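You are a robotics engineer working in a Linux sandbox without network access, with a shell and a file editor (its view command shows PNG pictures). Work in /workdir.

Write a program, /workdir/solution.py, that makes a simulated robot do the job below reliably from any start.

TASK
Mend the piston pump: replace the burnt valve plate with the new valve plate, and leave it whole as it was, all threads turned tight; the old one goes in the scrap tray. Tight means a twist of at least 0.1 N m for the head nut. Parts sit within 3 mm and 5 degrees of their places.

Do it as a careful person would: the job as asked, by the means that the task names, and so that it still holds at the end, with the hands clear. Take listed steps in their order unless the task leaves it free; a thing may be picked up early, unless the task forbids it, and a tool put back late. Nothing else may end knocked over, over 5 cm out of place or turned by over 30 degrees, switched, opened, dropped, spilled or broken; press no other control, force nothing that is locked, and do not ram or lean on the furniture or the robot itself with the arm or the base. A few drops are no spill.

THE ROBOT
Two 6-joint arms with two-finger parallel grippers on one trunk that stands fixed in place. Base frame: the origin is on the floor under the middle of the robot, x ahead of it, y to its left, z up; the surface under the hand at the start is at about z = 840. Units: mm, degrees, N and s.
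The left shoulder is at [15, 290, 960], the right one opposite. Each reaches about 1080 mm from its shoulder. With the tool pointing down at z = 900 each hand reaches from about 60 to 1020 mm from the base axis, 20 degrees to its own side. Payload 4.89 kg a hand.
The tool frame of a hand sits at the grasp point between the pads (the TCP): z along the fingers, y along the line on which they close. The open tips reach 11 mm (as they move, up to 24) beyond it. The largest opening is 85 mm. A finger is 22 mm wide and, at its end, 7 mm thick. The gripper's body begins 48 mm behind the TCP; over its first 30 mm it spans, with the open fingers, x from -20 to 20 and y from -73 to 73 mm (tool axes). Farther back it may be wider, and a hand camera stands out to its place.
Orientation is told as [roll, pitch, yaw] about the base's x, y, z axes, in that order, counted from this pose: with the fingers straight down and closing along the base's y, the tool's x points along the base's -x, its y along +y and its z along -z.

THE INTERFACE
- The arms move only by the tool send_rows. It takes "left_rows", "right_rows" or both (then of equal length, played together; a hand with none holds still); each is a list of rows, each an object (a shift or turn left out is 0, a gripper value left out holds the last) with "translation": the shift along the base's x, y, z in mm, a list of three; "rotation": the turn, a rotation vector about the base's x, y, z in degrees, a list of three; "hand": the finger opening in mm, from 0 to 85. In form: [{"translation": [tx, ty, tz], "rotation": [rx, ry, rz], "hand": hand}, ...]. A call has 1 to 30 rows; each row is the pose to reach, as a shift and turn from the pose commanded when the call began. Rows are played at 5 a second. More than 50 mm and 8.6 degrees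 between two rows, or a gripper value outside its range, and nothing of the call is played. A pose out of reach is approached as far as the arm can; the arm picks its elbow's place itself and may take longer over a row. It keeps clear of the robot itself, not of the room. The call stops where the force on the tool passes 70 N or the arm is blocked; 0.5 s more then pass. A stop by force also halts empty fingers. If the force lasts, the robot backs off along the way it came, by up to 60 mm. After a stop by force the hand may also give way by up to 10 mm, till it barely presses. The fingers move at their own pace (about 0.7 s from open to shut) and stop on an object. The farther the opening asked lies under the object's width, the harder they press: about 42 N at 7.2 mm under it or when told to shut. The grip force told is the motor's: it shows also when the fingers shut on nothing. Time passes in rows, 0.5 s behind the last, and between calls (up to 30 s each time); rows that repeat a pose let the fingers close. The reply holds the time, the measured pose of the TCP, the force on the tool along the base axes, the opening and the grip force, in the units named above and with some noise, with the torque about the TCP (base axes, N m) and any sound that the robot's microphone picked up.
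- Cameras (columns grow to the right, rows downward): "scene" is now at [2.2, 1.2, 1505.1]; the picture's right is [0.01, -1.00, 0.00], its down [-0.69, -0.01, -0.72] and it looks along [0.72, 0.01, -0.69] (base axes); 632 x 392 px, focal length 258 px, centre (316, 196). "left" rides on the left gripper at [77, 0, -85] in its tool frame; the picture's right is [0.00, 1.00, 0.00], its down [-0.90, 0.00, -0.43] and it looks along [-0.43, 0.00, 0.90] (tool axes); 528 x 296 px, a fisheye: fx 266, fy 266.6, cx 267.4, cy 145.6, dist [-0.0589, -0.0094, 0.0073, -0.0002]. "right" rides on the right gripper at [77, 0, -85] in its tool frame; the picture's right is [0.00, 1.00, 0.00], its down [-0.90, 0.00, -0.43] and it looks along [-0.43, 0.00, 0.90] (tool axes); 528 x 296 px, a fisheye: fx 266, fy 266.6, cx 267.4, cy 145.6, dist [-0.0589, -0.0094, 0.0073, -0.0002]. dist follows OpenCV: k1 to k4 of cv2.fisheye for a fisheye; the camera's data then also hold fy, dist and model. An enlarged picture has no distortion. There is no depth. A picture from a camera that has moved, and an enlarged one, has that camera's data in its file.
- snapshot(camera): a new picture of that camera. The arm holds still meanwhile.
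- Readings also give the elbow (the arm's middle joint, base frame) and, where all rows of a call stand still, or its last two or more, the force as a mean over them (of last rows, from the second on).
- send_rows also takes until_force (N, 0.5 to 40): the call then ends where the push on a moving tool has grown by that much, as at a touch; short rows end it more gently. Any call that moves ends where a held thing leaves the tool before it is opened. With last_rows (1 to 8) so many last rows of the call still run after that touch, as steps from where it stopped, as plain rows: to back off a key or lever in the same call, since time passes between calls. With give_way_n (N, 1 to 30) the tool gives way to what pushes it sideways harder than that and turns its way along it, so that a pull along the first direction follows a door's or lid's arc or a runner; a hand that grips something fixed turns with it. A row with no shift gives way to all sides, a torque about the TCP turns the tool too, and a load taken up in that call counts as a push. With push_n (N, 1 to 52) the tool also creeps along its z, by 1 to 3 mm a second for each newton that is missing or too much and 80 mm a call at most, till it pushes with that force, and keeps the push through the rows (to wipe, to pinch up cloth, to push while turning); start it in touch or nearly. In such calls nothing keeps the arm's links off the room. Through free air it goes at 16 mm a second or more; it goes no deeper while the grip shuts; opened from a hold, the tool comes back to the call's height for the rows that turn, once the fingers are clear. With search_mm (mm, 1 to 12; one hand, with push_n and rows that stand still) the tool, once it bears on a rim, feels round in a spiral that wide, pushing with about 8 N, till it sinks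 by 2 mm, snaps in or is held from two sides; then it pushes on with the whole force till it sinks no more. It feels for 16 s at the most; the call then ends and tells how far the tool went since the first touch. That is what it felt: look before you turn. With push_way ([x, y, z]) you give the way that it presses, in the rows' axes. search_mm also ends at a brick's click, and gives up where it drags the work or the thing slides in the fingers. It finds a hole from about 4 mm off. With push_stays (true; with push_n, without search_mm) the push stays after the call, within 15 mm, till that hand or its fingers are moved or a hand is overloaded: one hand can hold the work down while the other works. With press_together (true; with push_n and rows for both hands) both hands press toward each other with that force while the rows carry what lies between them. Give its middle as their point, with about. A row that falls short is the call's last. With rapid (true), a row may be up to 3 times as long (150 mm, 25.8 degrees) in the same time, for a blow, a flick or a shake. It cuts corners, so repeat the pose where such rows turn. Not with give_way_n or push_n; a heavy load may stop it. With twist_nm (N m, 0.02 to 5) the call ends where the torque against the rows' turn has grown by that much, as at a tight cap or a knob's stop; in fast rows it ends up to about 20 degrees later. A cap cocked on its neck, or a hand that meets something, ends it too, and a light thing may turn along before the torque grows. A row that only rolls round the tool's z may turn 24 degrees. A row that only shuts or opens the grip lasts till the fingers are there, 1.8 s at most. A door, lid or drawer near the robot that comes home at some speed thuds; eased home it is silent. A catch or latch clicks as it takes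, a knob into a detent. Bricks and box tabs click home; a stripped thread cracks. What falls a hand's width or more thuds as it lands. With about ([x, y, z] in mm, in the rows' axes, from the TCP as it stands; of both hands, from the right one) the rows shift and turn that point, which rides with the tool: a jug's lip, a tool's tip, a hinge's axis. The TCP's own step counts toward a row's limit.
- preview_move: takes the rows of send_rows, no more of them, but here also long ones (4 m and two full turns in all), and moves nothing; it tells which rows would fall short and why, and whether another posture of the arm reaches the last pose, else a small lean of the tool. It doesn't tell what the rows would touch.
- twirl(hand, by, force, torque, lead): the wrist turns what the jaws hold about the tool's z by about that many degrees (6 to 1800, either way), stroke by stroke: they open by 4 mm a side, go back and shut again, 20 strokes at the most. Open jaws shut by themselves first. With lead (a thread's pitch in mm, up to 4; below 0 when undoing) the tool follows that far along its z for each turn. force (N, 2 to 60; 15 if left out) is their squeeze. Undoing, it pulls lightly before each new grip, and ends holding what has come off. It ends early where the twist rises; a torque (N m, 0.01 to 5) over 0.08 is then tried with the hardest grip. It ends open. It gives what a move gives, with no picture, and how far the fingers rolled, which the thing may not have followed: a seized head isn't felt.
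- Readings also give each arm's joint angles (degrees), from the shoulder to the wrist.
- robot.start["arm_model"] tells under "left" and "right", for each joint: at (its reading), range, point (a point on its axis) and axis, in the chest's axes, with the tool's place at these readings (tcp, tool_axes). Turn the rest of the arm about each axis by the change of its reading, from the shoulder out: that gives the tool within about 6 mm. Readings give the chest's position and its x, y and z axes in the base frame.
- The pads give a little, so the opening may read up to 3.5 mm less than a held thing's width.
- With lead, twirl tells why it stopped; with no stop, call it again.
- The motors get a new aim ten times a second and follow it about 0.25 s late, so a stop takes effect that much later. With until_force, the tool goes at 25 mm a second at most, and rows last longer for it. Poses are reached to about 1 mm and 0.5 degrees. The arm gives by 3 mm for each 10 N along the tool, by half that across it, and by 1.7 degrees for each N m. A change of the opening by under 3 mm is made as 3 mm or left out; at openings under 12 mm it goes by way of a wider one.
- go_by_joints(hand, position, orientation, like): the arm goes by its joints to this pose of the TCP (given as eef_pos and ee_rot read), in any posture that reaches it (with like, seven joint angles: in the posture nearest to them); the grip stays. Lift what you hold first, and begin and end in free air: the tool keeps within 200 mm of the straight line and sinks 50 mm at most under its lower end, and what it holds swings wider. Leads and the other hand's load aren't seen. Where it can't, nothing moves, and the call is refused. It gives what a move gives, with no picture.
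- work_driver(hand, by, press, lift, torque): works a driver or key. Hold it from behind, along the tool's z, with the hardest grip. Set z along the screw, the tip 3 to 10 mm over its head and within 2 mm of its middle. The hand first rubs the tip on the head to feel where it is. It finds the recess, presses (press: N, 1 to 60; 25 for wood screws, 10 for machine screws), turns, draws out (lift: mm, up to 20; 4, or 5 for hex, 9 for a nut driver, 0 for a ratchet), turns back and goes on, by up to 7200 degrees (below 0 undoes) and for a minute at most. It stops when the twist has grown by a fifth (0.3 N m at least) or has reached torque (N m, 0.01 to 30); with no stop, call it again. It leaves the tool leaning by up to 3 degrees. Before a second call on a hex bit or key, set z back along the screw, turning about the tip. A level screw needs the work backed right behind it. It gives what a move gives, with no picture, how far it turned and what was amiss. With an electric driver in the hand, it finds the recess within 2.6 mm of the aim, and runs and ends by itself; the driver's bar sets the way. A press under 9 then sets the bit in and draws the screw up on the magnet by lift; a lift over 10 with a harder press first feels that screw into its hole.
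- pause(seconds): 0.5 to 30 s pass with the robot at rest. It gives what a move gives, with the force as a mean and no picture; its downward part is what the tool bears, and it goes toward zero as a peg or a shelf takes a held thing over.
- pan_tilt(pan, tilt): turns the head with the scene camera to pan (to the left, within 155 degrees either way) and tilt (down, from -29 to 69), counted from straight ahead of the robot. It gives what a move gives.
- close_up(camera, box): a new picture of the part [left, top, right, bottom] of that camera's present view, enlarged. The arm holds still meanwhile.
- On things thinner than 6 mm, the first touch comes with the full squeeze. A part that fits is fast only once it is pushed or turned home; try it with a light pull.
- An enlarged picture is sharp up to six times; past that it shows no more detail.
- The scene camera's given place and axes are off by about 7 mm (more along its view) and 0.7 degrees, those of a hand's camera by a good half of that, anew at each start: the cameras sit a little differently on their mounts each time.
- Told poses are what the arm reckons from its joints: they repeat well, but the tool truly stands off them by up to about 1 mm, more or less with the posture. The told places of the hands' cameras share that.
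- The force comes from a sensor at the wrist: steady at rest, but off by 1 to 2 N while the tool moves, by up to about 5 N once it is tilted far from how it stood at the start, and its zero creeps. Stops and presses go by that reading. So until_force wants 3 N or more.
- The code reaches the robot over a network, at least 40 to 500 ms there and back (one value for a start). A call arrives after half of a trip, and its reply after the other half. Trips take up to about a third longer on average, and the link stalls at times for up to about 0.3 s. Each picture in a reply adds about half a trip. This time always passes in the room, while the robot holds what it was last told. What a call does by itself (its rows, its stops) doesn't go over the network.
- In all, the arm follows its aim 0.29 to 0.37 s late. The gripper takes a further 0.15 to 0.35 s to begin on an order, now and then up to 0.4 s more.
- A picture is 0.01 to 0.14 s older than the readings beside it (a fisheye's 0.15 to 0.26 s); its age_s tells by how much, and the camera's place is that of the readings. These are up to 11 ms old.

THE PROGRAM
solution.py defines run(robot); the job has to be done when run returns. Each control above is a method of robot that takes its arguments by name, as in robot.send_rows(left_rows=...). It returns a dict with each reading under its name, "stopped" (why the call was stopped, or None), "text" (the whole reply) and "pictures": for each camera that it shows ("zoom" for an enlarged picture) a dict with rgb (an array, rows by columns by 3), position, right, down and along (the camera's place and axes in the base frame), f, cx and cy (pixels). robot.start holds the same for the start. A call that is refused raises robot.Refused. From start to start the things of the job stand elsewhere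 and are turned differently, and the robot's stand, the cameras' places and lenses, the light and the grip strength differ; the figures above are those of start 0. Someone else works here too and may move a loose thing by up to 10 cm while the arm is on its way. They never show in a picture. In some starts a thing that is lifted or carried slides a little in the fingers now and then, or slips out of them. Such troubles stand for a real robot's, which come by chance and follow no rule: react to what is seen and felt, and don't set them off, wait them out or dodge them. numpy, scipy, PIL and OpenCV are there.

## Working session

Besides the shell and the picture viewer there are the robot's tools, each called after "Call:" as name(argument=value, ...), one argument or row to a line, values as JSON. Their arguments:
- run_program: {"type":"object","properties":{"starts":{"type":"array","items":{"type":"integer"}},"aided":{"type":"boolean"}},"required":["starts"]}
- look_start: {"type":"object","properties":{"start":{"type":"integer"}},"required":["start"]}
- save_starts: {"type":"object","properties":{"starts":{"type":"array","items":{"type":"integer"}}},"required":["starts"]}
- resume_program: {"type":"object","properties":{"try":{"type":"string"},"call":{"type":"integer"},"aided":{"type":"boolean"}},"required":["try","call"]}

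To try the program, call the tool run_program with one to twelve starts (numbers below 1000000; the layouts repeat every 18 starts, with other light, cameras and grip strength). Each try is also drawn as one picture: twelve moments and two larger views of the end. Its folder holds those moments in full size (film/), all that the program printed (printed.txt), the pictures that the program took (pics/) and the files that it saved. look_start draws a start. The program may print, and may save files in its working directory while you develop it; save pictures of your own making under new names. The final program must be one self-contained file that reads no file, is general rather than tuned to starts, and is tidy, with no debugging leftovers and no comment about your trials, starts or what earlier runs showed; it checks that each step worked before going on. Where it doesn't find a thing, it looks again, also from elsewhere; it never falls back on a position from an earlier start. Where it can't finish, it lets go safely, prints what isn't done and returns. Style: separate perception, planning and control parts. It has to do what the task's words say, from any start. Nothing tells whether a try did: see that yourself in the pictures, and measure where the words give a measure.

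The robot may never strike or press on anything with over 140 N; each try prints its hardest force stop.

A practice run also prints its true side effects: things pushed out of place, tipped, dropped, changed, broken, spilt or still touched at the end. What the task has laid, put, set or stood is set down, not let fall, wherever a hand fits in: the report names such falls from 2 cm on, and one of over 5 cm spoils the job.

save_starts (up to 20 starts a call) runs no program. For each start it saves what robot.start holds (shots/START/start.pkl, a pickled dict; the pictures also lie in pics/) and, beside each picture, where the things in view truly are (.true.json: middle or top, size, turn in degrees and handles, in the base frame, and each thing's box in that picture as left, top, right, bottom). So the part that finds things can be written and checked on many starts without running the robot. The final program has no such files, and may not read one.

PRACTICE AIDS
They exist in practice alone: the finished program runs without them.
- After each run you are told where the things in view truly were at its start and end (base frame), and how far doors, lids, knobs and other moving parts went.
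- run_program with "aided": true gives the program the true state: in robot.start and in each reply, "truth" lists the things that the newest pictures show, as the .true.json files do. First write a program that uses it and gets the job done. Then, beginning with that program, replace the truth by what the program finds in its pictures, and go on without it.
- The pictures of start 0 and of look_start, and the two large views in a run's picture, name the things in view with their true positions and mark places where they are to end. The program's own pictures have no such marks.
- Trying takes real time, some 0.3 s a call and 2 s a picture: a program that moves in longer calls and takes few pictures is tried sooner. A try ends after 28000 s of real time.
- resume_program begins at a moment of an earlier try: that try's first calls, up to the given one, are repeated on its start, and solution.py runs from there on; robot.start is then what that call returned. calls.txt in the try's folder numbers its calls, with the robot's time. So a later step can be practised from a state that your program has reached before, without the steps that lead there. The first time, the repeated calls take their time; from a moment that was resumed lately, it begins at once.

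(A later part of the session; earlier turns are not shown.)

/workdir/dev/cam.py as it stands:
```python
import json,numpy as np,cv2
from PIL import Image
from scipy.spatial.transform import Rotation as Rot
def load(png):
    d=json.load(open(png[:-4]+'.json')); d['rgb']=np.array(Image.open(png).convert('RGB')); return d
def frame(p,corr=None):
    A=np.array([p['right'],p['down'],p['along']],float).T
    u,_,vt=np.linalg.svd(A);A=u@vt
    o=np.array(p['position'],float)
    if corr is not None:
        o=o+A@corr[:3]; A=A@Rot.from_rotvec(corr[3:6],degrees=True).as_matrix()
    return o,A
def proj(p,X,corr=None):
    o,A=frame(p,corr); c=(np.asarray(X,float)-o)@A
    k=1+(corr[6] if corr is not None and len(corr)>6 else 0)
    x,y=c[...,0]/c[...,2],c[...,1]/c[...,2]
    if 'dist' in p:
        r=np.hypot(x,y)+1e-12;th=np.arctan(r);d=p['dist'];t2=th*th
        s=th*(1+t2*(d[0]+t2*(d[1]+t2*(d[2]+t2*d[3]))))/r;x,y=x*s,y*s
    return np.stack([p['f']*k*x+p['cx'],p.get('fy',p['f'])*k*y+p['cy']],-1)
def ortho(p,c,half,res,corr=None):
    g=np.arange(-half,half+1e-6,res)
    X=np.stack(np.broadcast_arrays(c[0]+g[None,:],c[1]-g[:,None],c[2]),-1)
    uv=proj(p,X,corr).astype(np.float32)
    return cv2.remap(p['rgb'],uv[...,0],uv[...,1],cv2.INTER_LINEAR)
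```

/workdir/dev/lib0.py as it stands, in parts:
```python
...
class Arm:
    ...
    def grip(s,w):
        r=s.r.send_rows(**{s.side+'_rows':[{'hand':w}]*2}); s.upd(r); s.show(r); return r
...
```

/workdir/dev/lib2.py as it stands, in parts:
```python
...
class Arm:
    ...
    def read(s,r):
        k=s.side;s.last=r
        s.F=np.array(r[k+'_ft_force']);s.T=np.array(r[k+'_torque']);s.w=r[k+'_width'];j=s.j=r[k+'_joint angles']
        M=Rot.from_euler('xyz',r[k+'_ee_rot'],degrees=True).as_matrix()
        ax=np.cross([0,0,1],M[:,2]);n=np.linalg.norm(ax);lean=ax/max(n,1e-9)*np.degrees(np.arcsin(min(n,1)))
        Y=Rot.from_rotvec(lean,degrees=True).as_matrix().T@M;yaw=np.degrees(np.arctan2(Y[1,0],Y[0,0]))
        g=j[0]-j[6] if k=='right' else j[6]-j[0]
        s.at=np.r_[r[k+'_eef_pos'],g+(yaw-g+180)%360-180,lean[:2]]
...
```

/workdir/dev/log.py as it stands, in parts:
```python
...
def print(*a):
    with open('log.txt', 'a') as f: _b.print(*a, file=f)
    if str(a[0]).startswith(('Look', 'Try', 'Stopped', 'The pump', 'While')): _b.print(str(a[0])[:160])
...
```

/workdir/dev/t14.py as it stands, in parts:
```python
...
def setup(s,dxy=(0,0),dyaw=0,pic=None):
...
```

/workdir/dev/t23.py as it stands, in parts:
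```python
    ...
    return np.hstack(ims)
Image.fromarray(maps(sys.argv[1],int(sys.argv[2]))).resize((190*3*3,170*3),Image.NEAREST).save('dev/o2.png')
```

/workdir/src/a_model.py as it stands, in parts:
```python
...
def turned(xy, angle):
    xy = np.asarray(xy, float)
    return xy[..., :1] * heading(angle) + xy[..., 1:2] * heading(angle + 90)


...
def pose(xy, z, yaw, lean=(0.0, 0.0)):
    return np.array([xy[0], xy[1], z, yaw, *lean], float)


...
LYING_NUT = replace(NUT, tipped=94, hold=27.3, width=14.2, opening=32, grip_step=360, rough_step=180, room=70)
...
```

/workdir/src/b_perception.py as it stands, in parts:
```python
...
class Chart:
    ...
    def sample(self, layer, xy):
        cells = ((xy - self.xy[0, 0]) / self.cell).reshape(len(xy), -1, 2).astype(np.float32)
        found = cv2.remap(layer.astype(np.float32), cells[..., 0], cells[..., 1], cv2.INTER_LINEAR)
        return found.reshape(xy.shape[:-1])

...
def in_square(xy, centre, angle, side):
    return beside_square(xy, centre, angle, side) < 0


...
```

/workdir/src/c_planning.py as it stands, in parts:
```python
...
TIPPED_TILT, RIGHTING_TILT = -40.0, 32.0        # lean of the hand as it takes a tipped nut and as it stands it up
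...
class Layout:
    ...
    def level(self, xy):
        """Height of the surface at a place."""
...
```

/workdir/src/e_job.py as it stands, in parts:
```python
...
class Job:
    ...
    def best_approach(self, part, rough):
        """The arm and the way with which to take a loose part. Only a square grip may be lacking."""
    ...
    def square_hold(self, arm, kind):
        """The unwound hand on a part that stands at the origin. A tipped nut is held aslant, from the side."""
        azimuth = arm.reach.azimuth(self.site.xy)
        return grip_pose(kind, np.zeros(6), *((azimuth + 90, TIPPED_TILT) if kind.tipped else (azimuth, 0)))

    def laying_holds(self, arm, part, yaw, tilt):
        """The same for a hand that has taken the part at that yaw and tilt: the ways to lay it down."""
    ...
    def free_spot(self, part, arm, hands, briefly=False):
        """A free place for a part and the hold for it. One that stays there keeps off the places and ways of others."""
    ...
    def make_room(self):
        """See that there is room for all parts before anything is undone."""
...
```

Call:
run_program(
  starts=[550,551,552,553,554,555,556,557,558,559,560,562],
)

```text
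start 550: the program ran to its end; ended at 1117 s after 357 calls; force stops 0; side effects: none; picture: runs/054_start550/film.png
truly, at the start (base frame, mm): valve plate middle [885.0, 11.0, 857.0], turned -58.0 degrees; pad head middle [725.0, 0.0, 1000.0], turned 180.0 degrees; head nut middle [697.0, -34.0, 1015.0], turned 180.0 degrees; head nut middle [753.0, -34.0, 1015.0], turned 180.0 degrees; head nut middle [691.0, 28.0, 1015.0], turned 180.0 degrees; burnt valve plate middle [725.0, 0.0, 983.0], turned 180.0 degrees; scrap top [542.0, 75.0, 846.0], turned 180.0 degrees; scrap tray middle [542.0, 75.0, 856.0], turned 180.0 degrees; piston pump leaflet middle [832.0, -207.0, 947.0], turned 175.0 degrees
truly, at the end (base frame, mm): valve plate middle [725.0, 0.0, 983.0], turned -180.0 degrees; pad head middle [724.0, -1.0, 1000.0], turned 180.0 degrees; head nut middle [697.0, -34.0, 1015.0], turned 112.0 degrees; head nut middle [753.0, -34.0, 1015.0], turned 59.0 degrees; head nut middle [759.0, 28.0, 1015.0], turned 60.0 degrees; head nut middle [691.0, 28.0, 1015.0], turned 118.0 degrees; burnt valve plate middle [542.0, 77.0, 861.0], turned 158.0 degrees; scrap top [542.0, 75.0, 846.0], turned 180.0 degrees; left carton flap middle [613.0, -775.0, 1081.0], turned to 100.0 degrees (shut 0.0, open 190.0)
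truly, parts that move: left carton flap turns from 0 (shut) to 190 (open) degrees: 100 at the start, 100 to 100 on the way, 100 at the end; spare ring pliers grip turns from 0 (shut) to 9 (open) degrees: -0 at the start, -0 to -0 on the way, -0 at the end; vice jaw slides from 0 (shut) to 80 (open) mm: 0 at the start, 0 to 0 on the way, 0 at the end; vice screw bar turns from 0 (shut) to 200 (open) degrees: 0 at the start, 0 to 0 on the way, 0 at the end
Looking for the oil baffle: stopped in row 6 (left hand): the held thing left the tool; the commanded pose is now the measured one.
A head nut is tight at 0.15 N m.
A head nut is tight at 0.18 N m.
A head nut is tight at 0.16 N m.
A head nut is tight at 0.18 N m.
The pump is mended.

start 551: the program ran to its end; ended at 1109 s after 367 calls; force stops 0; side effects: none; picture: runs/054_start551/film.png
truly, at the start (base frame, mm): valve plate middle [928.0, 6.0, 857.0], turned -104.0 degrees; pad head middle [725.0, 0.0, 1000.0], turned 180.0 degrees; head nut middle [697.0, -34.0, 1015.0], turned 180.0 degrees; head nut middle [753.0, -34.0, 1015.0], turned 180.0 degrees; head nut middle [759.0, 28.0, 1015.0], turned 180.0 degrees; head nut middle [691.0, 28.0, 1015.0], turned 180.0 degrees; burnt valve plate middle [725.0, 0.0, 983.0], turned 180.0 degrees; scrap top [542.0, 75.0, 846.0], turned 180.0 degrees; vice jaw middle [260.0, 10.0, 910.0], slid to 0.0 (shut 0.0, open 80.0); scrap tray middle [542.0, 75.0, 856.0], turned 180.0 degrees
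truly, at the end (base frame, mm): valve plate middle [725.0, -1.0, 983.0], turned -180.0 degrees; pad head middle [725.0, -1.0, 1000.0], turned -180.0 degrees; head nut middle [697.0, -34.0, 1015.0], turned 111.0 degrees; head nut middle [753.0, -34.0, 1015.0], turned 117.0 degrees; head nut middle [759.0, 28.0, 1015.0], turned 60.0 degrees; head nut middle [691.0, 28.0, 1015.0], turned 122.0 degrees; burnt valve plate middle [543.0, 77.0, 861.0], turned 157.0 degrees; scrap top [542.0, 75.0, 846.0], turned 180.0 degrees; left carton flap middle [613.0, -775.0, 1081.0], turned to 100.0 degrees (shut 0.0, open 190.0)
truly, parts that move: vice jaw slides from 0 (shut) to 80 (open) mm: 0 at the start, 0 to 0 on the way, 0 at the end; left carton flap turns from 0 (shut) to 190 (open) degrees: 100 at the start, 100 to 100 on the way, 100 at the end; spare ring pliers grip turns from 0 (shut) to 9 (open) degrees: -0 at the start, -0 to -0 on the way, -0 at the end; vice screw bar turns from 0 (shut) to 200 (open) degrees: 0 at the start, 0 to 0 on the way, 0 at the end
Looking for the head: stopped in row 10 (left hand): the held thing left the tool; the commanded pose is now the measured one.
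A head nut is tight at 0.14 N m.
A head nut is tight at 0.18 N m.
A head nut is tight at 0.18 N m.
A head nut is tight at 0.14 N m.
The pump is mended.

start 552: the program ran to its end; ended at 1100 s after 361 calls; force stops 0; side effects: none; picture: runs/054_start552/film.png
truly, at the start (base frame, mm): valve plate middle [985.0, -28.0, 857.0], turned -62.0 degrees; pad head middle [725.0, -100.0, 1000.0], turned 180.0 degrees; head nut middle [697.0, -134.0, 1015.0], turned 180.0 degrees; head nut middle [753.0, -134.0, 1015.0], turned 180.0 degrees; head nut middle [759.0, -72.0, 1015.0], turned 180.0 degrees; head nut middle [691.0, -72.0, 1015.0], turned 180.0 degrees; burnt valve plate middle [725.0, -100.0, 983.0], turned 180.0 degrees; scrap top [542.0, -25.0, 846.0], turned 180.0 degrees; vice jaw middle [260.0, -90.0, 910.0], slid to 0.0 (shut 0.0, open 80.0)
truly, at the end (base frame, mm): valve plate middle [725.0, -100.0, 983.0], turned 180.0 degrees; pad head middle [725.0, -100.0, 1000.0], turned 179.0 degrees; head nut middle [697.0, -134.0, 1015.0], turned 32.0 degrees; head nut middle [753.0, -134.0, 1015.0], turned 33.0 degrees; head nut middle [759.0, -72.0, 1015.0], turned 36.0 degrees; head nut middle [691.0, -72.0, 1015.0], turned 40.0 degrees; burnt valve plate middle [543.0, -25.0, 861.0], turned -164.0 degrees; scrap top [542.0, -25.0, 846.0], turned 180.0 degrees
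truly, parts that move: vice jaw slides from 0 (shut) to 80 (open) mm: 0 at the start, 0 to 0 on the way, 0 at the end; spare ring pliers grip turns from 0 (shut) to 9 (open) degrees: -0 at the start, -0 to -0 on the way, -0 at the end; vice screw bar turns from 0 (shut) to 200 (open) degrees: 0 at the start, 0 to 0 on the way, 0 at the end
A head nut is tight at 0.15 N m.
A head nut is tight at 0.18 N m.
A head nut is tight at 0.14 N m.
A head nut is tight at 0.15 N m.
The pump is mended.

start 553: the program ran to its end; ended at 992 s after 337 calls; force stops 0; side effects: none; picture: runs/054_start553/film.png
truly, at the start (base frame, mm): valve plate middle [989.0, 527.0, 857.0], turned -106.0 degrees; pad head middle [795.0, 230.0, 1000.0], turned -135.0 degrees; head nut middle [799.0, 186.0, 1015.0], turned -135.0 degrees; head nut middle [839.0, 226.0, 1015.0], turned -135.0 degrees; head nut middle [799.0, 274.0, 1015.0], turned -135.0 degrees; head nut middle [752.0, 226.0, 1015.0], turned -135.0 degrees; burnt valve plate middle [795.0, 230.0, 983.0], turned -135.0 degrees; scrap top [613.0, 154.0, 846.0], turned -135.0 degrees; vice jaw middle [459.0, -92.0, 910.0], slid to 0.0 (shut 0.0, open 80.0); vice screw bar middle [407.0, -145.0, 886.0], turned to 0.0 degrees (shut 0.0, open 200.0)
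truly, at the end (base frame, mm): valve plate middle [796.0, 230.0, 983.0], turned -135.0 degrees; pad head middle [795.0, 230.0, 1000.0], turned -135.0 degrees; head nut middle [799.0, 186.0, 1015.0], turned 130.0 degrees; head nut middle [839.0, 226.0, 1015.0], turned 78.0 degrees; head nut middle [799.0, 274.0, 1015.0], turned 77.0 degrees; head nut middle [752.0, 226.0, 1015.0], turned 76.0 degrees; burnt valve plate middle [608.0, 157.0, 861.0], turned 176.0 degrees; scrap top [613.0, 153.0, 846.0], turned -135.0 degrees
truly, parts that move: vice jaw slides from 0 (shut) to 80 (open) mm: 0 at the start, 0 to 0 on the way, 0 at the end; vice screw bar turns from 0 (shut) to 200 (open) degrees: 0 at the start, 0 to 0 on the way, 0 at the end; spare ring pliers grip turns from 0 (shut) to 9 (open) degrees: -0 at the start, -0 to -0 on the way, -0 at the end
A head nut is tight at 0.16 N m.
A head nut is tight at 0.18 N m.
A head nut is tight at 0.18 N m.
A head nut is tight at 0.18 N m.
The pump is mended.

start 554: the program ran to its end; ended at 1080 s after 340 calls; force stops 0; side effects: none; picture: runs/054_start554/film.png
truly, at the start (base frame, mm): valve plate middle [888.0, 60.0, 857.0], turned -161.0 degrees; pad head middle [725.0, 0.0, 1000.0], turned 180.0 degrees; head nut middle [697.0, -34.0, 1015.0], turned 180.0 degrees; head nut middle [753.0, -34.0, 1015.0], turned 180.0 degrees; head nut middle [759.0, 28.0, 1015.0], turned 180.0 degrees; head nut middle [691.0, 28.0, 1015.0], turned 180.0 degrees; burnt valve plate middle [725.0, 0.0, 983.0], turned 180.0 degrees; scrap top [542.0, 75.0, 846.0], turned 180.0 degrees; vice jaw middle [260.0, 10.0, 910.0], slid to 0.0 (shut 0.0, open 80.0); vice screw bar middle [185.0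, 10.0, 886.0], turned to 0.0 degrees (shut 0.0, open 200.0)
truly, at the end (base frame, mm): valve plate middle [724.0, 0.0, 983.0], turned 180.0 degrees; pad head middle [724.0, -1.0, 1000.0], turned 180.0 degrees; head nut middle [697.0, -34.0, 1015.0], turned 50.0 degrees; head nut middle [753.0, -34.0, 1015.0], turned 57.0 degrees; head nut middle [759.0, 28.0, 1015.0], turned 58.0 degrees; head nut middle [691.0, 28.0, 1015.0], turned 118.0 degrees; burnt valve plate middle [543.0, 76.0, 861.0], turned 158.0 degrees; scrap top [542.0, 75.0, 846.0], turned 180.0 degrees; left carton flap middle [613.0, -775.0, 1081.0], turned to 100.0 degrees (shut 0.0, open 190.0)
truly, parts that move: vice jaw slides from 0 (shut) to 80 (open) mm: 0 at the start, 0 to 0 on the way, 0 at the end; vice screw bar turns from 0 (shut) to 200 (open) degrees: 0 at the start, 0 to 0 on the way, 0 at the end; left carton flap turns from 0 (shut) to 190 (open) degrees: 100 at the start, 100 to 100 on the way, 100 at the end; spare ring pliers grip turns from 0 (shut) to 9 (open) degrees: -0 at the start, -0 to -0 on the way, -0 at the end
A head nut is tight at 0.15 N m.
A head nut is tight at 0.18 N m.
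A head nut is tight at 0.18 N m.
A head nut is tight at 0.17 N m.
The pump is mended.

start 555: the program ran to its end; ended at 1060 s after 345 calls; force stops 0; side effects: none; picture: runs/054_start555/film.png
truly, at the start (base frame, mm): valve plate middle [915.0, -70.0, 857.0], turned 136.0 degrees; pad head middle [725.0, -100.0, 1000.0], turned 180.0 degrees; head nut middle [697.0, -134.0, 1015.0], turned -180.0 degrees; head nut middle [753.0, -134.0, 1015.0], turned -180.0 degrees; head nut middle [759.0, -72.0, 1015.0], turned -180.0 degrees; head nut middle [691.0, -72.0, 1015.0], turned -180.0 degrees; burnt valve plate middle [725.0, -100.0, 983.0], turned -180.0 degrees; scrap top [542.0, -25.0, 846.0], turned 180.0 degrees; vice jaw middle [260.0, -90.0, 910.0], slid to 0.0 (shut 0.0, open 80.0)
truly, at the end (base frame, mm): valve plate middle [725.0, -100.0, 983.0], turned 180.0 degrees; pad head middle [725.0, -100.0, 1000.0], turned 180.0 degrees; head nut middle [697.0, -134.0, 1015.0], turned 95.0 degrees; head nut middle [753.0, -134.0, 1015.0], turned 94.0 degrees; head nut middle [759.0, -72.0, 1015.0], turned 97.0 degrees; head nut middle [691.0, -72.0, 1015.0], turned 101.0 degrees; burnt valve plate middle [535.0, -26.0, 861.0], turned -165.0 degrees; scrap top [542.0, -25.0, 846.0], turned 180.0 degrees
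truly, parts that move: vice jaw slides from 0 (shut) to 80 (open) mm: 0 at the start, 0 to 0 on the way, 0 at the end; spare ring pliers grip turns from 0 (shut) to 9 (open) degrees: -0 at the start, -0 to -0 on the way, -0 at the end; vice screw bar turns from 0 (shut) to 200 (open) degrees: 0 at the start, 0 to 0 on the way, 0 at the end; left carton flap turns from 0 (shut) to 190 (open) degrees: 100 at the start, 100 to 100 on the way, 100 at the end
A head nut is tight at 0.18 N m.
A head nut is tight at 0.21 N m.
A head nut is tight at 0.16 N m.
A head nut is tight at 0.20 N m.
The pump is mended.

start 556: the program ran to its end; ended at 1281 s after 446 calls; force stops 0; side effects: none; picture: runs/054_start556/film.png
truly, at the start (base frame, mm): valve plate middle [923.0, -19.0, 857.0], turned -177.0 degrees; pad head middle [725.0, -100.0, 1000.0], turned 180.0 degrees; head nut middle [697.0, -134.0, 1015.0], turned -180.0 degrees; head nut middle [691.0, -72.0, 1015.0], turned -180.0 degrees; scrap top [542.0, -25.0, 846.0], turned 180.0 degrees; scrap tray middle [542.0, -25.0, 856.0], turned 180.0 degrees; vice jaw middle [260.0, -90.0, 910.0], slid to 0.0 (shut 0.0, open 80.0)
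truly, at the end (base frame, mm): valve plate middle [725.0, -100.0, 983.0], turned 180.0 degrees; pad head middle [724.0, -100.0, 1000.0], turned 180.0 degrees; head nut middle [697.0, -134.0, 1015.0], turned 88.0 degrees; head nut middle [753.0, -134.0, 1015.0], turned 29.0 degrees; head nut middle [759.0, -72.0, 1015.0], turned 96.0 degrees; head nut middle [691.0, -72.0, 1015.0], turned 100.0 degrees; burnt valve plate middle [544.0, -28.0, 861.0], turned -165.0 degrees; scrap top [542.0, -25.0, 846.0], turned 180.0 degrees
truly, parts that move: vice jaw slides from 0 (shut) to 80 (open) mm: 0 at the start, 0 to 0 on the way, 0 at the end; spare ring pliers grip turns from 0 (shut) to 9 (open) degrees: -0 at the start, -0 to -0 on the way, -0 at the end; vice screw bar turns from 0 (shut) to 200 (open) degrees: 0 at the start, 0 to 0 on the way, 0 at the end
Looking for the head: stopped in row 10 (right hand): the held thing left the tool; the commanded pose is now the measured one.
A head nut is tight at 0.18 N m.
A head nut is tight at 0.17 N m.
A head nut is tight at 0.17 N m.
Looking for the head nut: stopped in row 7 (right hand): the held thing left the tool; the commanded pose is now the measured one.
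A head nut is tight at 0.15 N m.
The pump is mended.

start 557: the program ran to its end; ended at 1118 s after 342 calls; force stops 0; side effects: none; picture: runs/054_start557/film.png
truly, at the start (base frame, mm): valve plate middle [960.0, 68.0, 857.0], turned 142.0 degrees; pad head middle [725.0, 0.0, 1000.0], turned 180.0 degrees; head nut middle [697.0, -34.0, 1015.0], turned 180.0 degrees; head nut middle [753.0, -34.0, 1015.0], turned 180.0 degrees; head nut middle [759.0, 28.0, 1015.0], turned 180.0 degrees; head nut middle [691.0, 28.0, 1015.0], turned 180.0 degrees; burnt valve plate middle [725.0, 0.0, 983.0], turned 180.0 degrees; scrap top [542.0, 75.0, 846.0], turned 180.0 degrees; scrap tray middle [542.0, 75.0, 856.0], turned 180.0 degrees; vice jaw middle [260.0, 10.0, 910.0], slid to 0.0 (shut 0.0, open 80.0)
truly, at the end (base frame, mm): valve plate middle [726.0, 0.0, 983.0], turned 180.0 degrees; pad head middle [725.0, -1.0, 1000.0], turned 180.0 degrees; head nut middle [697.0, -34.0, 1015.0], turned 110.0 degrees; head nut middle [753.0, -34.0, 1015.0], turned 115.0 degrees; head nut middle [759.0, 28.0, 1015.0], turned -3.0 degrees; head nut middle [691.0, 28.0, 1015.0], turned 120.0 degrees; burnt valve plate middle [541.0, 76.0, 861.0], turned 157.0 degrees; scrap top [542.0, 75.0, 846.0], turned 180.0 degrees; left carton flap middle [613.0, -775.0, 1081.0], turned to 100.0 degrees (shut 0.0, open 190.0)
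truly, parts that move: vice jaw slides from 0 (shut) to 80 (open) mm: 0 at the start, 0 to 0 on the way, 0 at the end; left carton flap turns from 0 (shut) to 190 (open) degrees: 100 at the start, 100 to 100 on the way, 100 at the end; spare ring pliers grip turns from 0 (shut) to 9 (open) degrees: -0 at the start, -0 to -0 on the way, -0 at the end; vice screw bar turns from 0 (shut) to 200 (open) degrees: 0 at the start, 0 to 0 on the way, 0 at the end
A head nut is tight at 0.17 N m.
A head nut is tight at 0.17 N m.
A head nut is tight at 0.15 N m.
A head nut is tight at 0.18 N m.
The pump is mended.

start 558: the program ran to its end; ended at 1229 s after 406 calls; force stops 0; side effects: none; picture: runs/054_start558/film.png
truly, at the start (base frame, mm): valve plate middle [935.0, -65.0, 857.0], turned -164.0 degrees; pad head middle [725.0, -100.0, 1000.0], turned 180.0 degrees; head nut middle [697.0, -134.0, 1015.0], turned -180.0 degrees; head nut middle [753.0, -134.0, 1015.0], turned -180.0 degrees; head nut middle [759.0, -72.0, 1015.0], turned -180.0 degrees; head nut middle [691.0, -72.0, 1015.0], turned -180.0 degrees; burnt valve plate middle [725.0, -100.0, 983.0], turned -180.0 degrees; scrap top [542.0, -25.0, 846.0], turned 180.0 degrees; vice jaw middle [260.0, -90.0, 910.0], slid to 0.0 (shut 0.0, open 80.0)
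truly, at the end (base frame, mm): valve plate middle [725.0, -100.0, 983.0], turned 180.0 degrees; pad head middle [725.0, -100.0, 1000.0], turned 180.0 degrees; head nut middle [697.0, -134.0, 1015.0], turned 86.0 degrees; head nut middle [753.0, -134.0, 1015.0], turned 88.0 degrees; head nut middle [759.0, -72.0, 1015.0], turned 34.0 degrees; head nut middle [691.0, -72.0, 1015.0], turned -80.0 degrees; burnt valve plate middle [543.0, -27.0, 861.0], turned -165.0 degrees; scrap top [542.0, -25.0, 846.0], turned 180.0 degrees
truly, parts that move: vice jaw slides from 0 (shut) to 80 (open) mm: 0 at the start, 0 to 0 on the way, 0 at the end; spare ring pliers grip turns from 0 (shut) to 9 (open) degrees: -0 at the start, -0 to -0 on the way, -0 at the end; vice screw bar turns from 0 (shut) to 200 (open) degrees: 0 at the start, 0 to 0 on the way, 0 at the end; left carton flap turns from 0 (shut) to 190 (open) degrees: 100 at the start, 100 to 100 on the way, 100 at the end
Looking for the head: stopped in row 3 (right hand): the held thing left the tool; the commanded pose is now the measured one.
A head nut is tight at 0.23 N m.
Looking for the head nut: stopped in row 18 (right hand): the held thing left the tool; the commanded pose is now the measured one.
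A head nut is tight at 0.16 N m.
A head nut is tight at 0.18 N m.
A head nut is tight at 0.18 N m.
The pump is mended.

start 559: the program ran to its end; ended at 515 s after 149 calls; force stops 0; side effects: none; picture: runs/054_start559/film.png
truly, at the start (base frame, mm): valve plate middle [892.0, 67.0, 857.0], turned 78.0 degrees; pad head middle [725.0, 0.0, 1000.0], turned 180.0 degrees; head nut middle [697.0, -34.0, 1015.0], turned 180.0 degrees; head nut middle [753.0, -34.0, 1015.0], turned 180.0 degrees; head nut middle [759.0, 28.0, 1015.0], turned 180.0 degrees; head nut middle [691.0, 28.0, 1015.0], turned 180.0 degrees; burnt valve plate middle [725.0, 0.0, 983.0], turned 180.0 degrees; scrap top [542.0, 75.0, 846.0], turned 180.0 degrees; vice jaw middle [260.0, 10.0, 910.0], slid to 0.0 (shut 0.0, open 80.0)
truly, at the end (base frame, mm): valve plate middle [892.0, 67.0, 857.0], turned 78.0 degrees; pad head middle [725.0, 0.0, 1000.0], turned -180.0 degrees; head nut middle [446.0, -340.0, 849.0], turned -83.0 degrees; head nut middle [539.0, 74.0, 855.0], turned -134.0 degrees; head nut middle [386.0, -365.0, 849.0], turned -142.0 degrees; head nut middle [396.0, -300.0, 849.0], turned -82.0 degrees; burnt valve plate middle [725.0, 0.0, 983.0], turned 180.0 degrees; scrap top [542.0, 75.0, 846.0], turned 180.0 degrees; left carton flap middle [613.0, -775.0, 1081.0], turned to 100.0 degrees (shut 0.0, open 190.0)
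truly, parts that move: vice jaw slides from 0 (shut) to 80 (open) mm: 0 at the start, 0 to 0 on the way, 0 at the end; left carton flap turns from 0 (shut) to 190 (open) degrees: 100 at the start, 100 to 100 on the way, 100 at the end; spare ring pliers grip turns from 0 (shut) to 9 (open) degrees: -0 at the start, -0 to -0 on the way, -0 at the end; vice screw bar turns from 0 (shut) to 200 (open) degrees: 0 at the start, 0 to 0 on the way, 0 at the end
Looking for the head nut: stopped in row 17 (left hand): the held thing left the tool; the commanded pose is now the measured one.
Looking for the head nut: stopped in row 1 (right hand): the held thing left the tool; the commanded pose is now the measured one.
Trying again: no room for the head nut.
Stopped: no room for the head nut. Not done: take off the head nut; take off the head; take off the oil baffle; scrap the burnt valve plate; fetch the new valve plate; fit the new valve plate; fit the oil baffle; fit the head; screw on the head nut; screw on the head nut; screw on the head nut; screw on the head nut; inspect the work.
While withdrawing: no room for the head nut.

start 560: the program ran to its end; ended at 1107 s after 361 calls; force stops 0; side effects: none; picture: runs/054_start560/film.png
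truly, at the start (base frame, mm): valve plate middle [896.0, -18.0, 857.0], turned 178.0 degrees; pad head middle [725.0, 0.0, 1000.0], turned 180.0 degrees; head nut middle [697.0, -34.0, 1015.0], turned 180.0 degrees; head nut middle [753.0, -34.0, 1015.0], turned 180.0 degrees; head nut middle [759.0, 28.0, 1015.0], turned 180.0 degrees; head nut middle [691.0, 28.0, 1015.0], turned 180.0 degrees; burnt valve plate middle [725.0, 0.0, 983.0], turned 180.0 degrees; scrap top [542.0, 75.0, 846.0], turned 180.0 degrees; vice jaw middle [260.0, 10.0, 910.0], slid to 0.0 (shut 0.0, open 80.0); scrap tray middle [542.0, 75.0, 856.0], turned 180.0 degrees
truly, at the end (base frame, mm): valve plate middle [725.0, 0.0, 983.0], turned 180.0 degrees; pad head middle [724.0, -1.0, 1000.0], turned 180.0 degrees; head nut middle [697.0, -34.0, 1015.0], turned 109.0 degrees; head nut middle [753.0, -34.0, 1015.0], turned 118.0 degrees; head nut middle [759.0, 28.0, 1015.0], turned -4.0 degrees; head nut middle [691.0, 28.0, 1015.0], turned 117.0 degrees; burnt valve plate middle [543.0, 79.0, 861.0], turned 158.0 degrees; scrap top [542.0, 75.0, 846.0], turned 180.0 degrees; left carton flap middle [613.0, -775.0, 1081.0], turned to 100.0 degrees (shut 0.0, open 190.0)
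truly, parts that move: vice jaw slides from 0 (shut) to 80 (open) mm: 0 at the start, 0 to 0 on the way, 0 at the end; left carton flap turns from 0 (shut) to 190 (open) degrees: 100 at the start, 100 to 100 on the way, 100 at the end; spare ring pliers grip turns from 0 (shut) to 9 (open) degrees: -0 at the start, -0 to -0 on the way, -0 at the end; vice screw bar turns from 0 (shut) to 200 (open) degrees: 0 at the start, 0 to 0 on the way, 0 at the end
A head nut is tight at 0.16 N m.
A head nut is tight at 0.18 N m.
A head nut is tight at 0.19 N m.
A head nut is tight at 0.17 N m.
The pump is mended.

start 562: the program ran to its end; ended at 1060 s after 340 calls; force stops 0; side effects: none; picture: runs/054_start562/film.png
truly, at the start (base frame, mm): valve plate middle [908.0, -38.0, 857.0], turned 76.0 degrees; pad head middle [725.0, -100.0, 1000.0], turned 180.0 degrees; head nut middle [697.0, -134.0, 1015.0], turned 180.0 degrees; head nut middle [753.0, -134.0, 1015.0], turned 180.0 degrees; head nut middle [759.0, -72.0, 1015.0], turned 180.0 degrees; head nut middle [691.0, -72.0, 1015.0], turned 180.0 degrees; burnt valve plate middle [725.0, -100.0, 983.0], turned 180.0 degrees; scrap top [542.0, -25.0, 846.0], turned 180.0 degrees; vice jaw middle [260.0, -90.0, 910.0], slid to 0.0 (shut 0.0, open 80.0)
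truly, at the end (base frame, mm): valve plate middle [725.0, -101.0, 983.0], turned 180.0 degrees; pad head middle [725.0, -100.0, 1000.0], turned 179.0 degrees; head nut middle [697.0, -134.0, 1015.0], turned 91.0 degrees; head nut middle [753.0, -134.0, 1015.0], turned 92.0 degrees; head nut middle [759.0, -72.0, 1015.0], turned 97.0 degrees; head nut middle [691.0, -72.0, 1015.0], turned 101.0 degrees; burnt valve plate middle [542.0, -25.0, 861.0], turned -164.0 degrees; scrap top [542.0, -25.0, 846.0], turned 180.0 degrees
truly, parts that move: vice jaw slides from 0 (shut) to 80 (open) mm: 0 at the start, 0 to 0 on the way, 0 at the end; spare ring pliers grip turns from 0 (shut) to 9 (open) degrees: -0 at the start, -0 to -0 on the way, -0 at the end; vice screw bar turns from 0 (shut) to 200 (open) degrees: 0 at the start, 0 to 0 on the way, 0 at the end; left carton flap turns from 0 (shut) to 190 (open) degrees: 100 at the start, 100 to 100 on the way, 100 at the end
A head nut is tight at 0.17 N m.
A head nut is tight at 0.17 N m.
A head nut is tight at 0.18 N m.
A head nut is tight at 0.15 N m.
The pump is mended.
```

```bash
cd /workdir; cmp solution.py dev/solution_v3.py; cat runs/054_start559/printed.txt | cut -c1-200; sed -n '108,150p' runs/054_start559/calls.txt | cut -c1-260; ls runs/054_start559/pics | grep png | tail -22 | tr '\n' ' '
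```

```text
Looking for the head nut: stopped in row 17 (left hand): the held thing left the tool; the commanded pose is now the measured one.
Looking for the head nut: stopped in row 1 (right hand): the held thing left the tool; the commanded pose is now the measured one.
Trying again: no room for the head nut.
Stopped: no room for the head nut. Not done: take off the head nut; take off the head; take off the oil baffle; scrap the burnt valve plate; fetch the new valve plate; fit the new valve plate; fit the
While withdrawing: no room for the head nut.
108 410.2 s send_rows
109 410.2 s close_up
110 414.2 s send_rows
111 415.9 s send_rows
112 417.2 s send_rows
113 417.8 s send_rows
114 419.4 s send_rows
115 425.9 s send_rows
116 431.2 s send_rows
117 431.2 s snapshot
118 431.4 s close_up
119 433.6 s send_rows
120 433.6 s snapshot
121 433.9 s close_up
122 438.9 s send_rows
123 445.0 s send_rows
124 446.5 s send_rows
125 446.6 s close_up
126 450.5 s send_rows
127 452.0 s send_rows
128 453.3 s send_rows
129 455.6 s send_rows
130 462.5 s send_rows
131 464.8 s send_rows
132 468.1 s send_rows
133 471.1 s send_rows
134 472.8 s send_rows
135 475.1 s send_rows
136 479.2 s send_rows
137 485.6 s send_rows
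138 487.9 s send_rows
139 488.0 s close_up
140 491.9 s send_rows
141 493.4 s send_rows
142 494.7 s send_rows
143 497.0 s send_rows
144 502.0 s send_rows
145 504.9 s send_rows
146 507.4 s send_rows
147 509.1 s send_rows
148 511.2 s send_rows
149 515.1 s send_rows
014_zoom.png 017_zoom.png 019_zoom.png 021_zoom.png 029_left.png 030_zoom.png 034_zoom.png 039_left.png 132_left.png 133_zoom.png 134_zoom.png 136_left.png 137_zoom.png 138_zoom.png 139_zoom.png 144_zoom.png 153_left.png 154_zoom.png 156_left.png 157_zoom.png 161_zoom.png 177_zoom.png 
```

View /workdir/runs/054_start559/film.png

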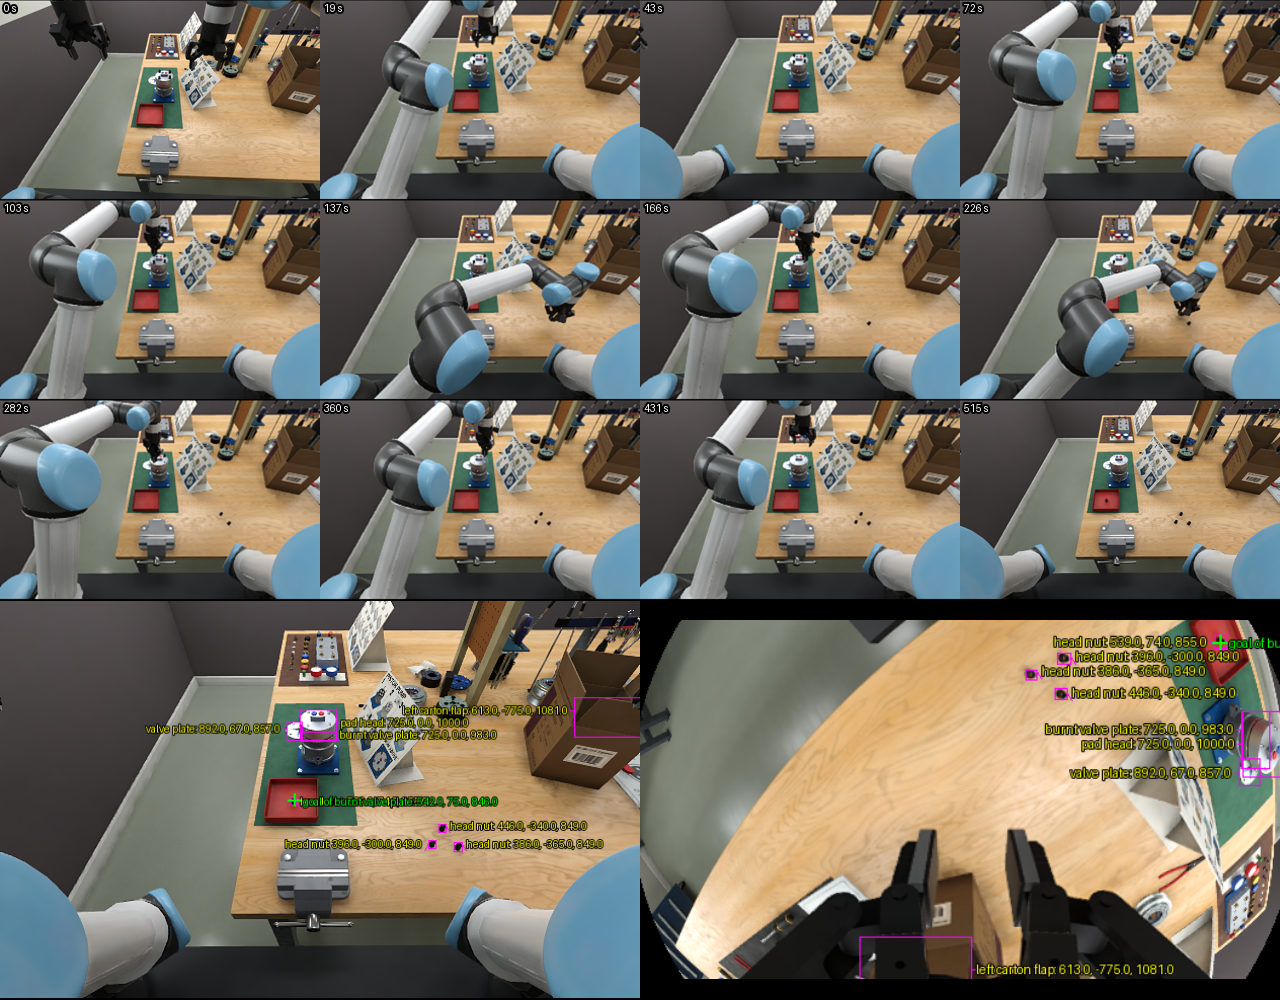

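```bash
cd /workdir && python3 - <<'E'
import sys;sys.path.insert(0,'dev')
from cam import load
from PIL import Image
import numpy as np,cv2
ims=[]
for n in '132_left 134_zoom 136_left 139_zoom 144_zoom 153_left 156_left 157_zoom 161_zoom 177_zoom'.split():
    p=load(f'runs/054_start559/pics/{n}.png');print(n,np.round(p['position']),np.round(p['along'],2))
    im=p['rgb'];im=cv2.resize(im,(int(im.shape[1]*300/im.shape[0]),300));cv2.putText(im,n,(5,15),0,0.5,(255,255,0),1);ims.append(im)
a=np.hstack(ims[:5]);b=np.hstack(ims[5:]);w=min(a.shape[1],b.shape[1])
Image.fromarray(np.vstack([a[:,:w],b[:,:w]])).save('dev/o2.png')
E
sed -n '92,108p' runs/054_start559/calls.txt | tr '\n' ';'; ls runs/054_start559 runs/054_start559/pics | grep -v json | head -20 | tr '\n' ' '
```

```text
132_left [ 550.  -62. 1181.] [ 0.36 -0.24 -0.9 ]
134_zoom [ 550.  -62. 1181.] [ 0.36 -0.24 -0.9 ]
136_left [ 543. -148. 1181.] [ 0.39  0.19 -0.9 ]
139_zoom [ 543. -148. 1181.] [ 0.39  0.19 -0.9 ]
144_zoom [ 900. -143. 1019.] [-0.2   0.38 -0.9 ]
153_left [ 681.   12. 1181.] [ 0.39 -0.17 -0.9 ]
156_left [ 690.  -73. 1180.] [ 0.34  0.26 -0.9 ]
157_zoom [ 690.  -73. 1181.] [ 0.34  0.26 -0.9 ]
161_zoom [ 918. -125. 1020.] [-0.36  0.23 -0.9 ]
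177_zoom [ 500. -194. 1049.] [ 0.09 -0.23 -0.97]
92 376.2 s send_rows;93 383.9 s send_rows;94 385.2 s send_rows;95 389.2 s send_rows;96 390.1 s send_rows;97 392.4 s send_rows;98 392.5 s snapshot;99 392.7 s close_up;100 392.8 s close_up;101 395.9 s send_rows;102 395.9 s snapshot;103 396.1 s close_up;104 396.5 s close_up;105 396.8 s close_up;106 402.7 s send_rows;107 408.7 s send_rows;108 410.2 s send_rows;runs/054_start559: calls.txt film film.png pics printed.txt solution.py  runs/054_start559/pics: 000_left.png 000_right.png 000_scene.png 005_scene.png 007_zoom.png 010_zoom.png 012_zoom.png 014_zoom.png 017_zoom.png 019_zoom.png 021_zoom.png 
```

View /workdir/dev/o2.png

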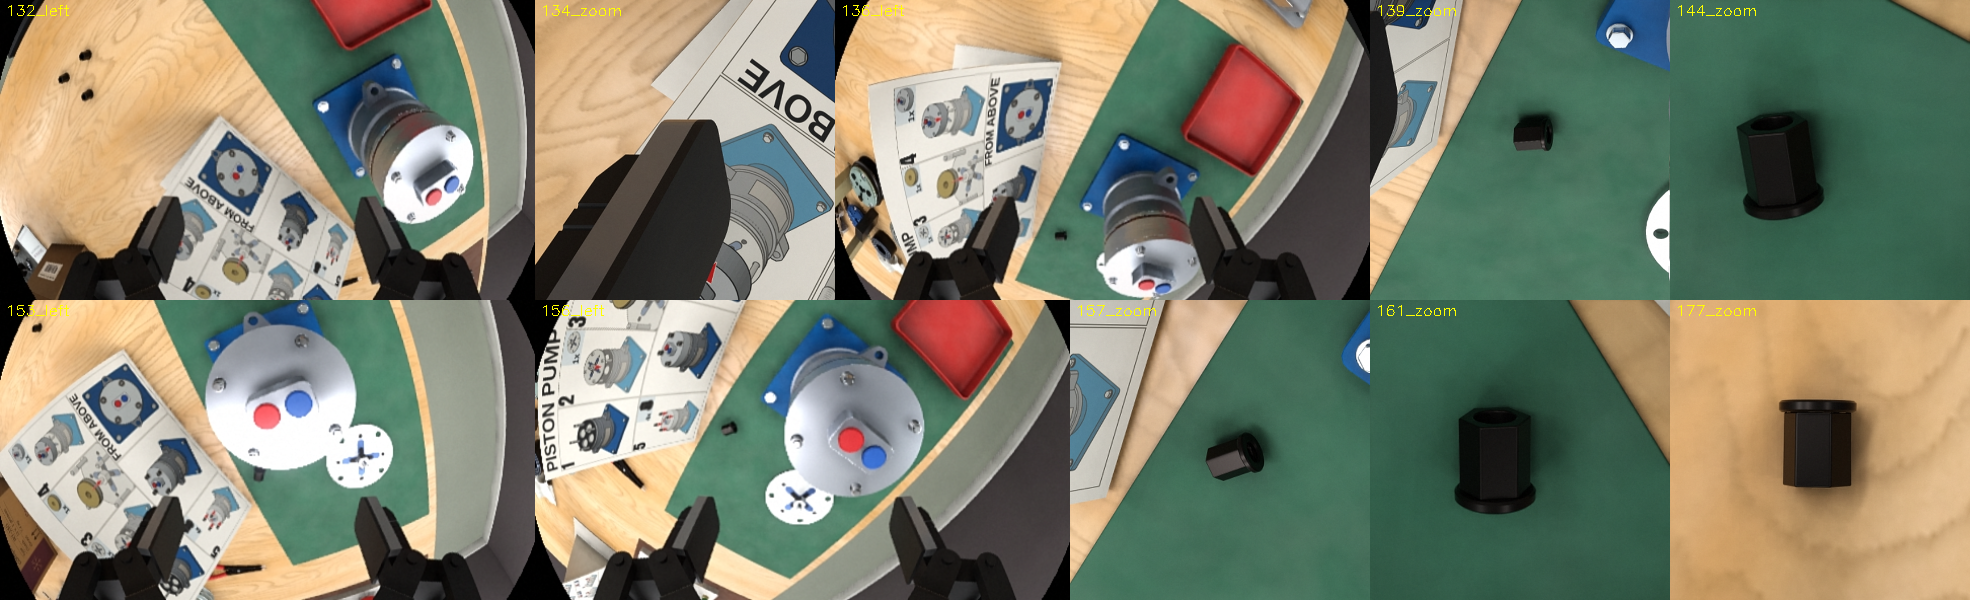

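```bash
cd /workdir && cat > dev/t24.py <<'E'
# offline: is there room to lay a tipped nut and to stand it up, with three nuts parked?
import os;os.environ['OMP_NUM_THREADS']='1';os.environ['OPENBLAS_NUM_THREADS']='1'
exec(open('dev/t14.py').read().split("if __name__")[0])
cv2.setNumThreads(1)
from multiprocessing import Pool
def one(f):
    s=int(f.split('/')[1].split('start')[-1]);j=setup(s%18,pic=f);j.make_room();out=[]
    loc=lambda xy: turned(xy[:2]-j.site.xy,-j.site.angle).round().astype(int).tolist()
    for p in j.nuts[:3]:
        xy,_=j.free_spot(p,j.arm,[j.square_hold(j.arm,p.kind)]);p.on_pump=False;p.place=pose(xy,840,0)
    n=j.nuts[3];n.on_pump=False;rng=np.random.default_rng(s)
    for k in range(N):
        while True:
            xy=j.site.xy+turned(rng.uniform((-330,-330),(200,140)),j.site.angle)
            if j.layout.chart.sample(j.layout.room,xy[None])[0]>10 or in_square(xy,*j.tray,110) or (turned(xy-j.site.xy,-j.site.angle)[0]>90 and abs(turned(xy-j.site.xy,-j.site.angle)[1])<100): break
        n.kind,n.askew,n.place=LYING_NUT,True,pose(xy,j.layout.level(xy),rng.uniform(-180,180));st='R'
        try:
            arm,way=j.best_approach(n,True);st='L';yaw=way.grip[3]
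            spot,hand=j.free_spot(n,arm,j.laying_holds(arm,n,yaw,way.tilt),True);st='S'
            n.place,n.askew=pose(spot,840,n.place[3]+hand[3]-yaw),False
            arm,way=j.best_approach(n,False)
            if way is not None:
                st='U';spot,hand=j.free_spot(n,arm,HOLDS(j,arm,n,way),True);st='.'
        except Trouble as e: pass
        out.append(st)
        if st in 'RLS' and V: print(s,st,loc(xy),round(n.place[3]),*((arm.side,round(yaw),way.tilt) if st=='L' else ()))
    return s,s%18,j.arm.side,''.join(out)
HOLDS=lambda j,arm,n,way: j.laying_holds(arm,n,way.grip[3],RIGHTING_TILT)
N=int(sys.argv[1]);V=os.environ.get('V')
if __name__=='__main__':
    with Pool(2) as P:
        for r in P.imap(one,sys.argv[2:]): print(*r,flush=True)
E
time V=1 python3 dev/t24.py 12 runs/054*/pics/00[45]_scene.png runs/047_start36[356789]/pics/00[34]_scene.png
```

```text
550 10 left ............
551 11 left .....L.L....
552 12 right LLLLLLLLLLLL
553 13 left LRLLLLLRLLLL
554 14 left URUULUUUUUUU
555 15 right .R..........
556 16 right ....L.......
557 17 left UUUURUUUULLU
558 0 right ...R.....R..
559 1 left RUUUULUUULUU
560 2 left ..........R.
562 4 right ....R......R
363 3 right ............
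365 5 right .....R....L.
366 6 right ......L..LR.
367 7 right UUULUUUUUUUU
368 8 right .R........R.
369 9 right .......L.L..
551 L [-135, -135] 142 left -38 20.0
551 L [-233, -304] -115 left -115 -15.0
552 L [-265, -212] 4 right 4 0.0
552 L [-284, -35] -13 right -13 0.0
552 L [-296, 56] 39 right 39 10.0
552 L [-260, -80] -11 right -11 0.0
552 L [-215, -296] 19 right 19 5.0
552 L [-115, -105] -69 right -69 -7.5
552 L [45, -129] 78 right 78 0.0
552 L [53, -125] 23 right 23 -17.5
552 L [-282, -27] -152 right 28 0.0
552 L [-258, -120] -134 right 46 0.0
552 L [-172, -260] -159 right 21 37.5
552 L [-266, -307] 114 right -66 0.0
555 R [23, 88] 29
557 R [37, -88] -161
557 L [-34, 88] -122 left 58 -40.0
557 L [-27, -94] -66 right -66 -37.5
558 R [190, 25] -1
558 R [106, 33] 20
560 R [100, 31] 167
562 R [92, 1] -58
562 R [92, -72] -154
365 R [-67, -36] -88
365 L [195, -28] -62 left -62 35.0
367 L [-64, -72] 175 right -5 40.0
553 L [-165, 48] -121 left 59 0.0
553 R [98, -71] -116
553 L [-147, -52] -31 left -31 -27.5
553 L [-182, 70] -102 left -102 0.0
553 L [-78, -170] -142 left 38 0.0
553 L [-143, -111] 57 left 57 0.0
553 L [24, 86] 109 left -71 30.0
553 R [16, -122] 5
553 L [-266, -158] 49 left 49 0.0
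553 L [173, 109] 68 left 68 0.0
553 L [-241, -182] -173 left 7 0.0
553 L [157, -28] -177 left 3 -2.5
554 R [128, -7] -125
554 L [107, 97] -60 left -60 32.5
556 L [139, 93] 117 left -63 10.0
559 R [108, 25] 119
559 L [-168, -262] 49 left 49 20.0
559 L [-178, -173] 97 left -83 15.0
366 L [19, 108] 65 left -115 15.0
366 L [89, 133] -32 left -32 2.5
366 R [199, -69] -76
368 R [188, 3] 167
368 R [99, 12] 54
369 L [86, 102] 138 left -42 35.0
369 L [171, 58] -59 left -59 17.5
real	2m30.822s
user	4m53.364s
sys	0m2.367s
```

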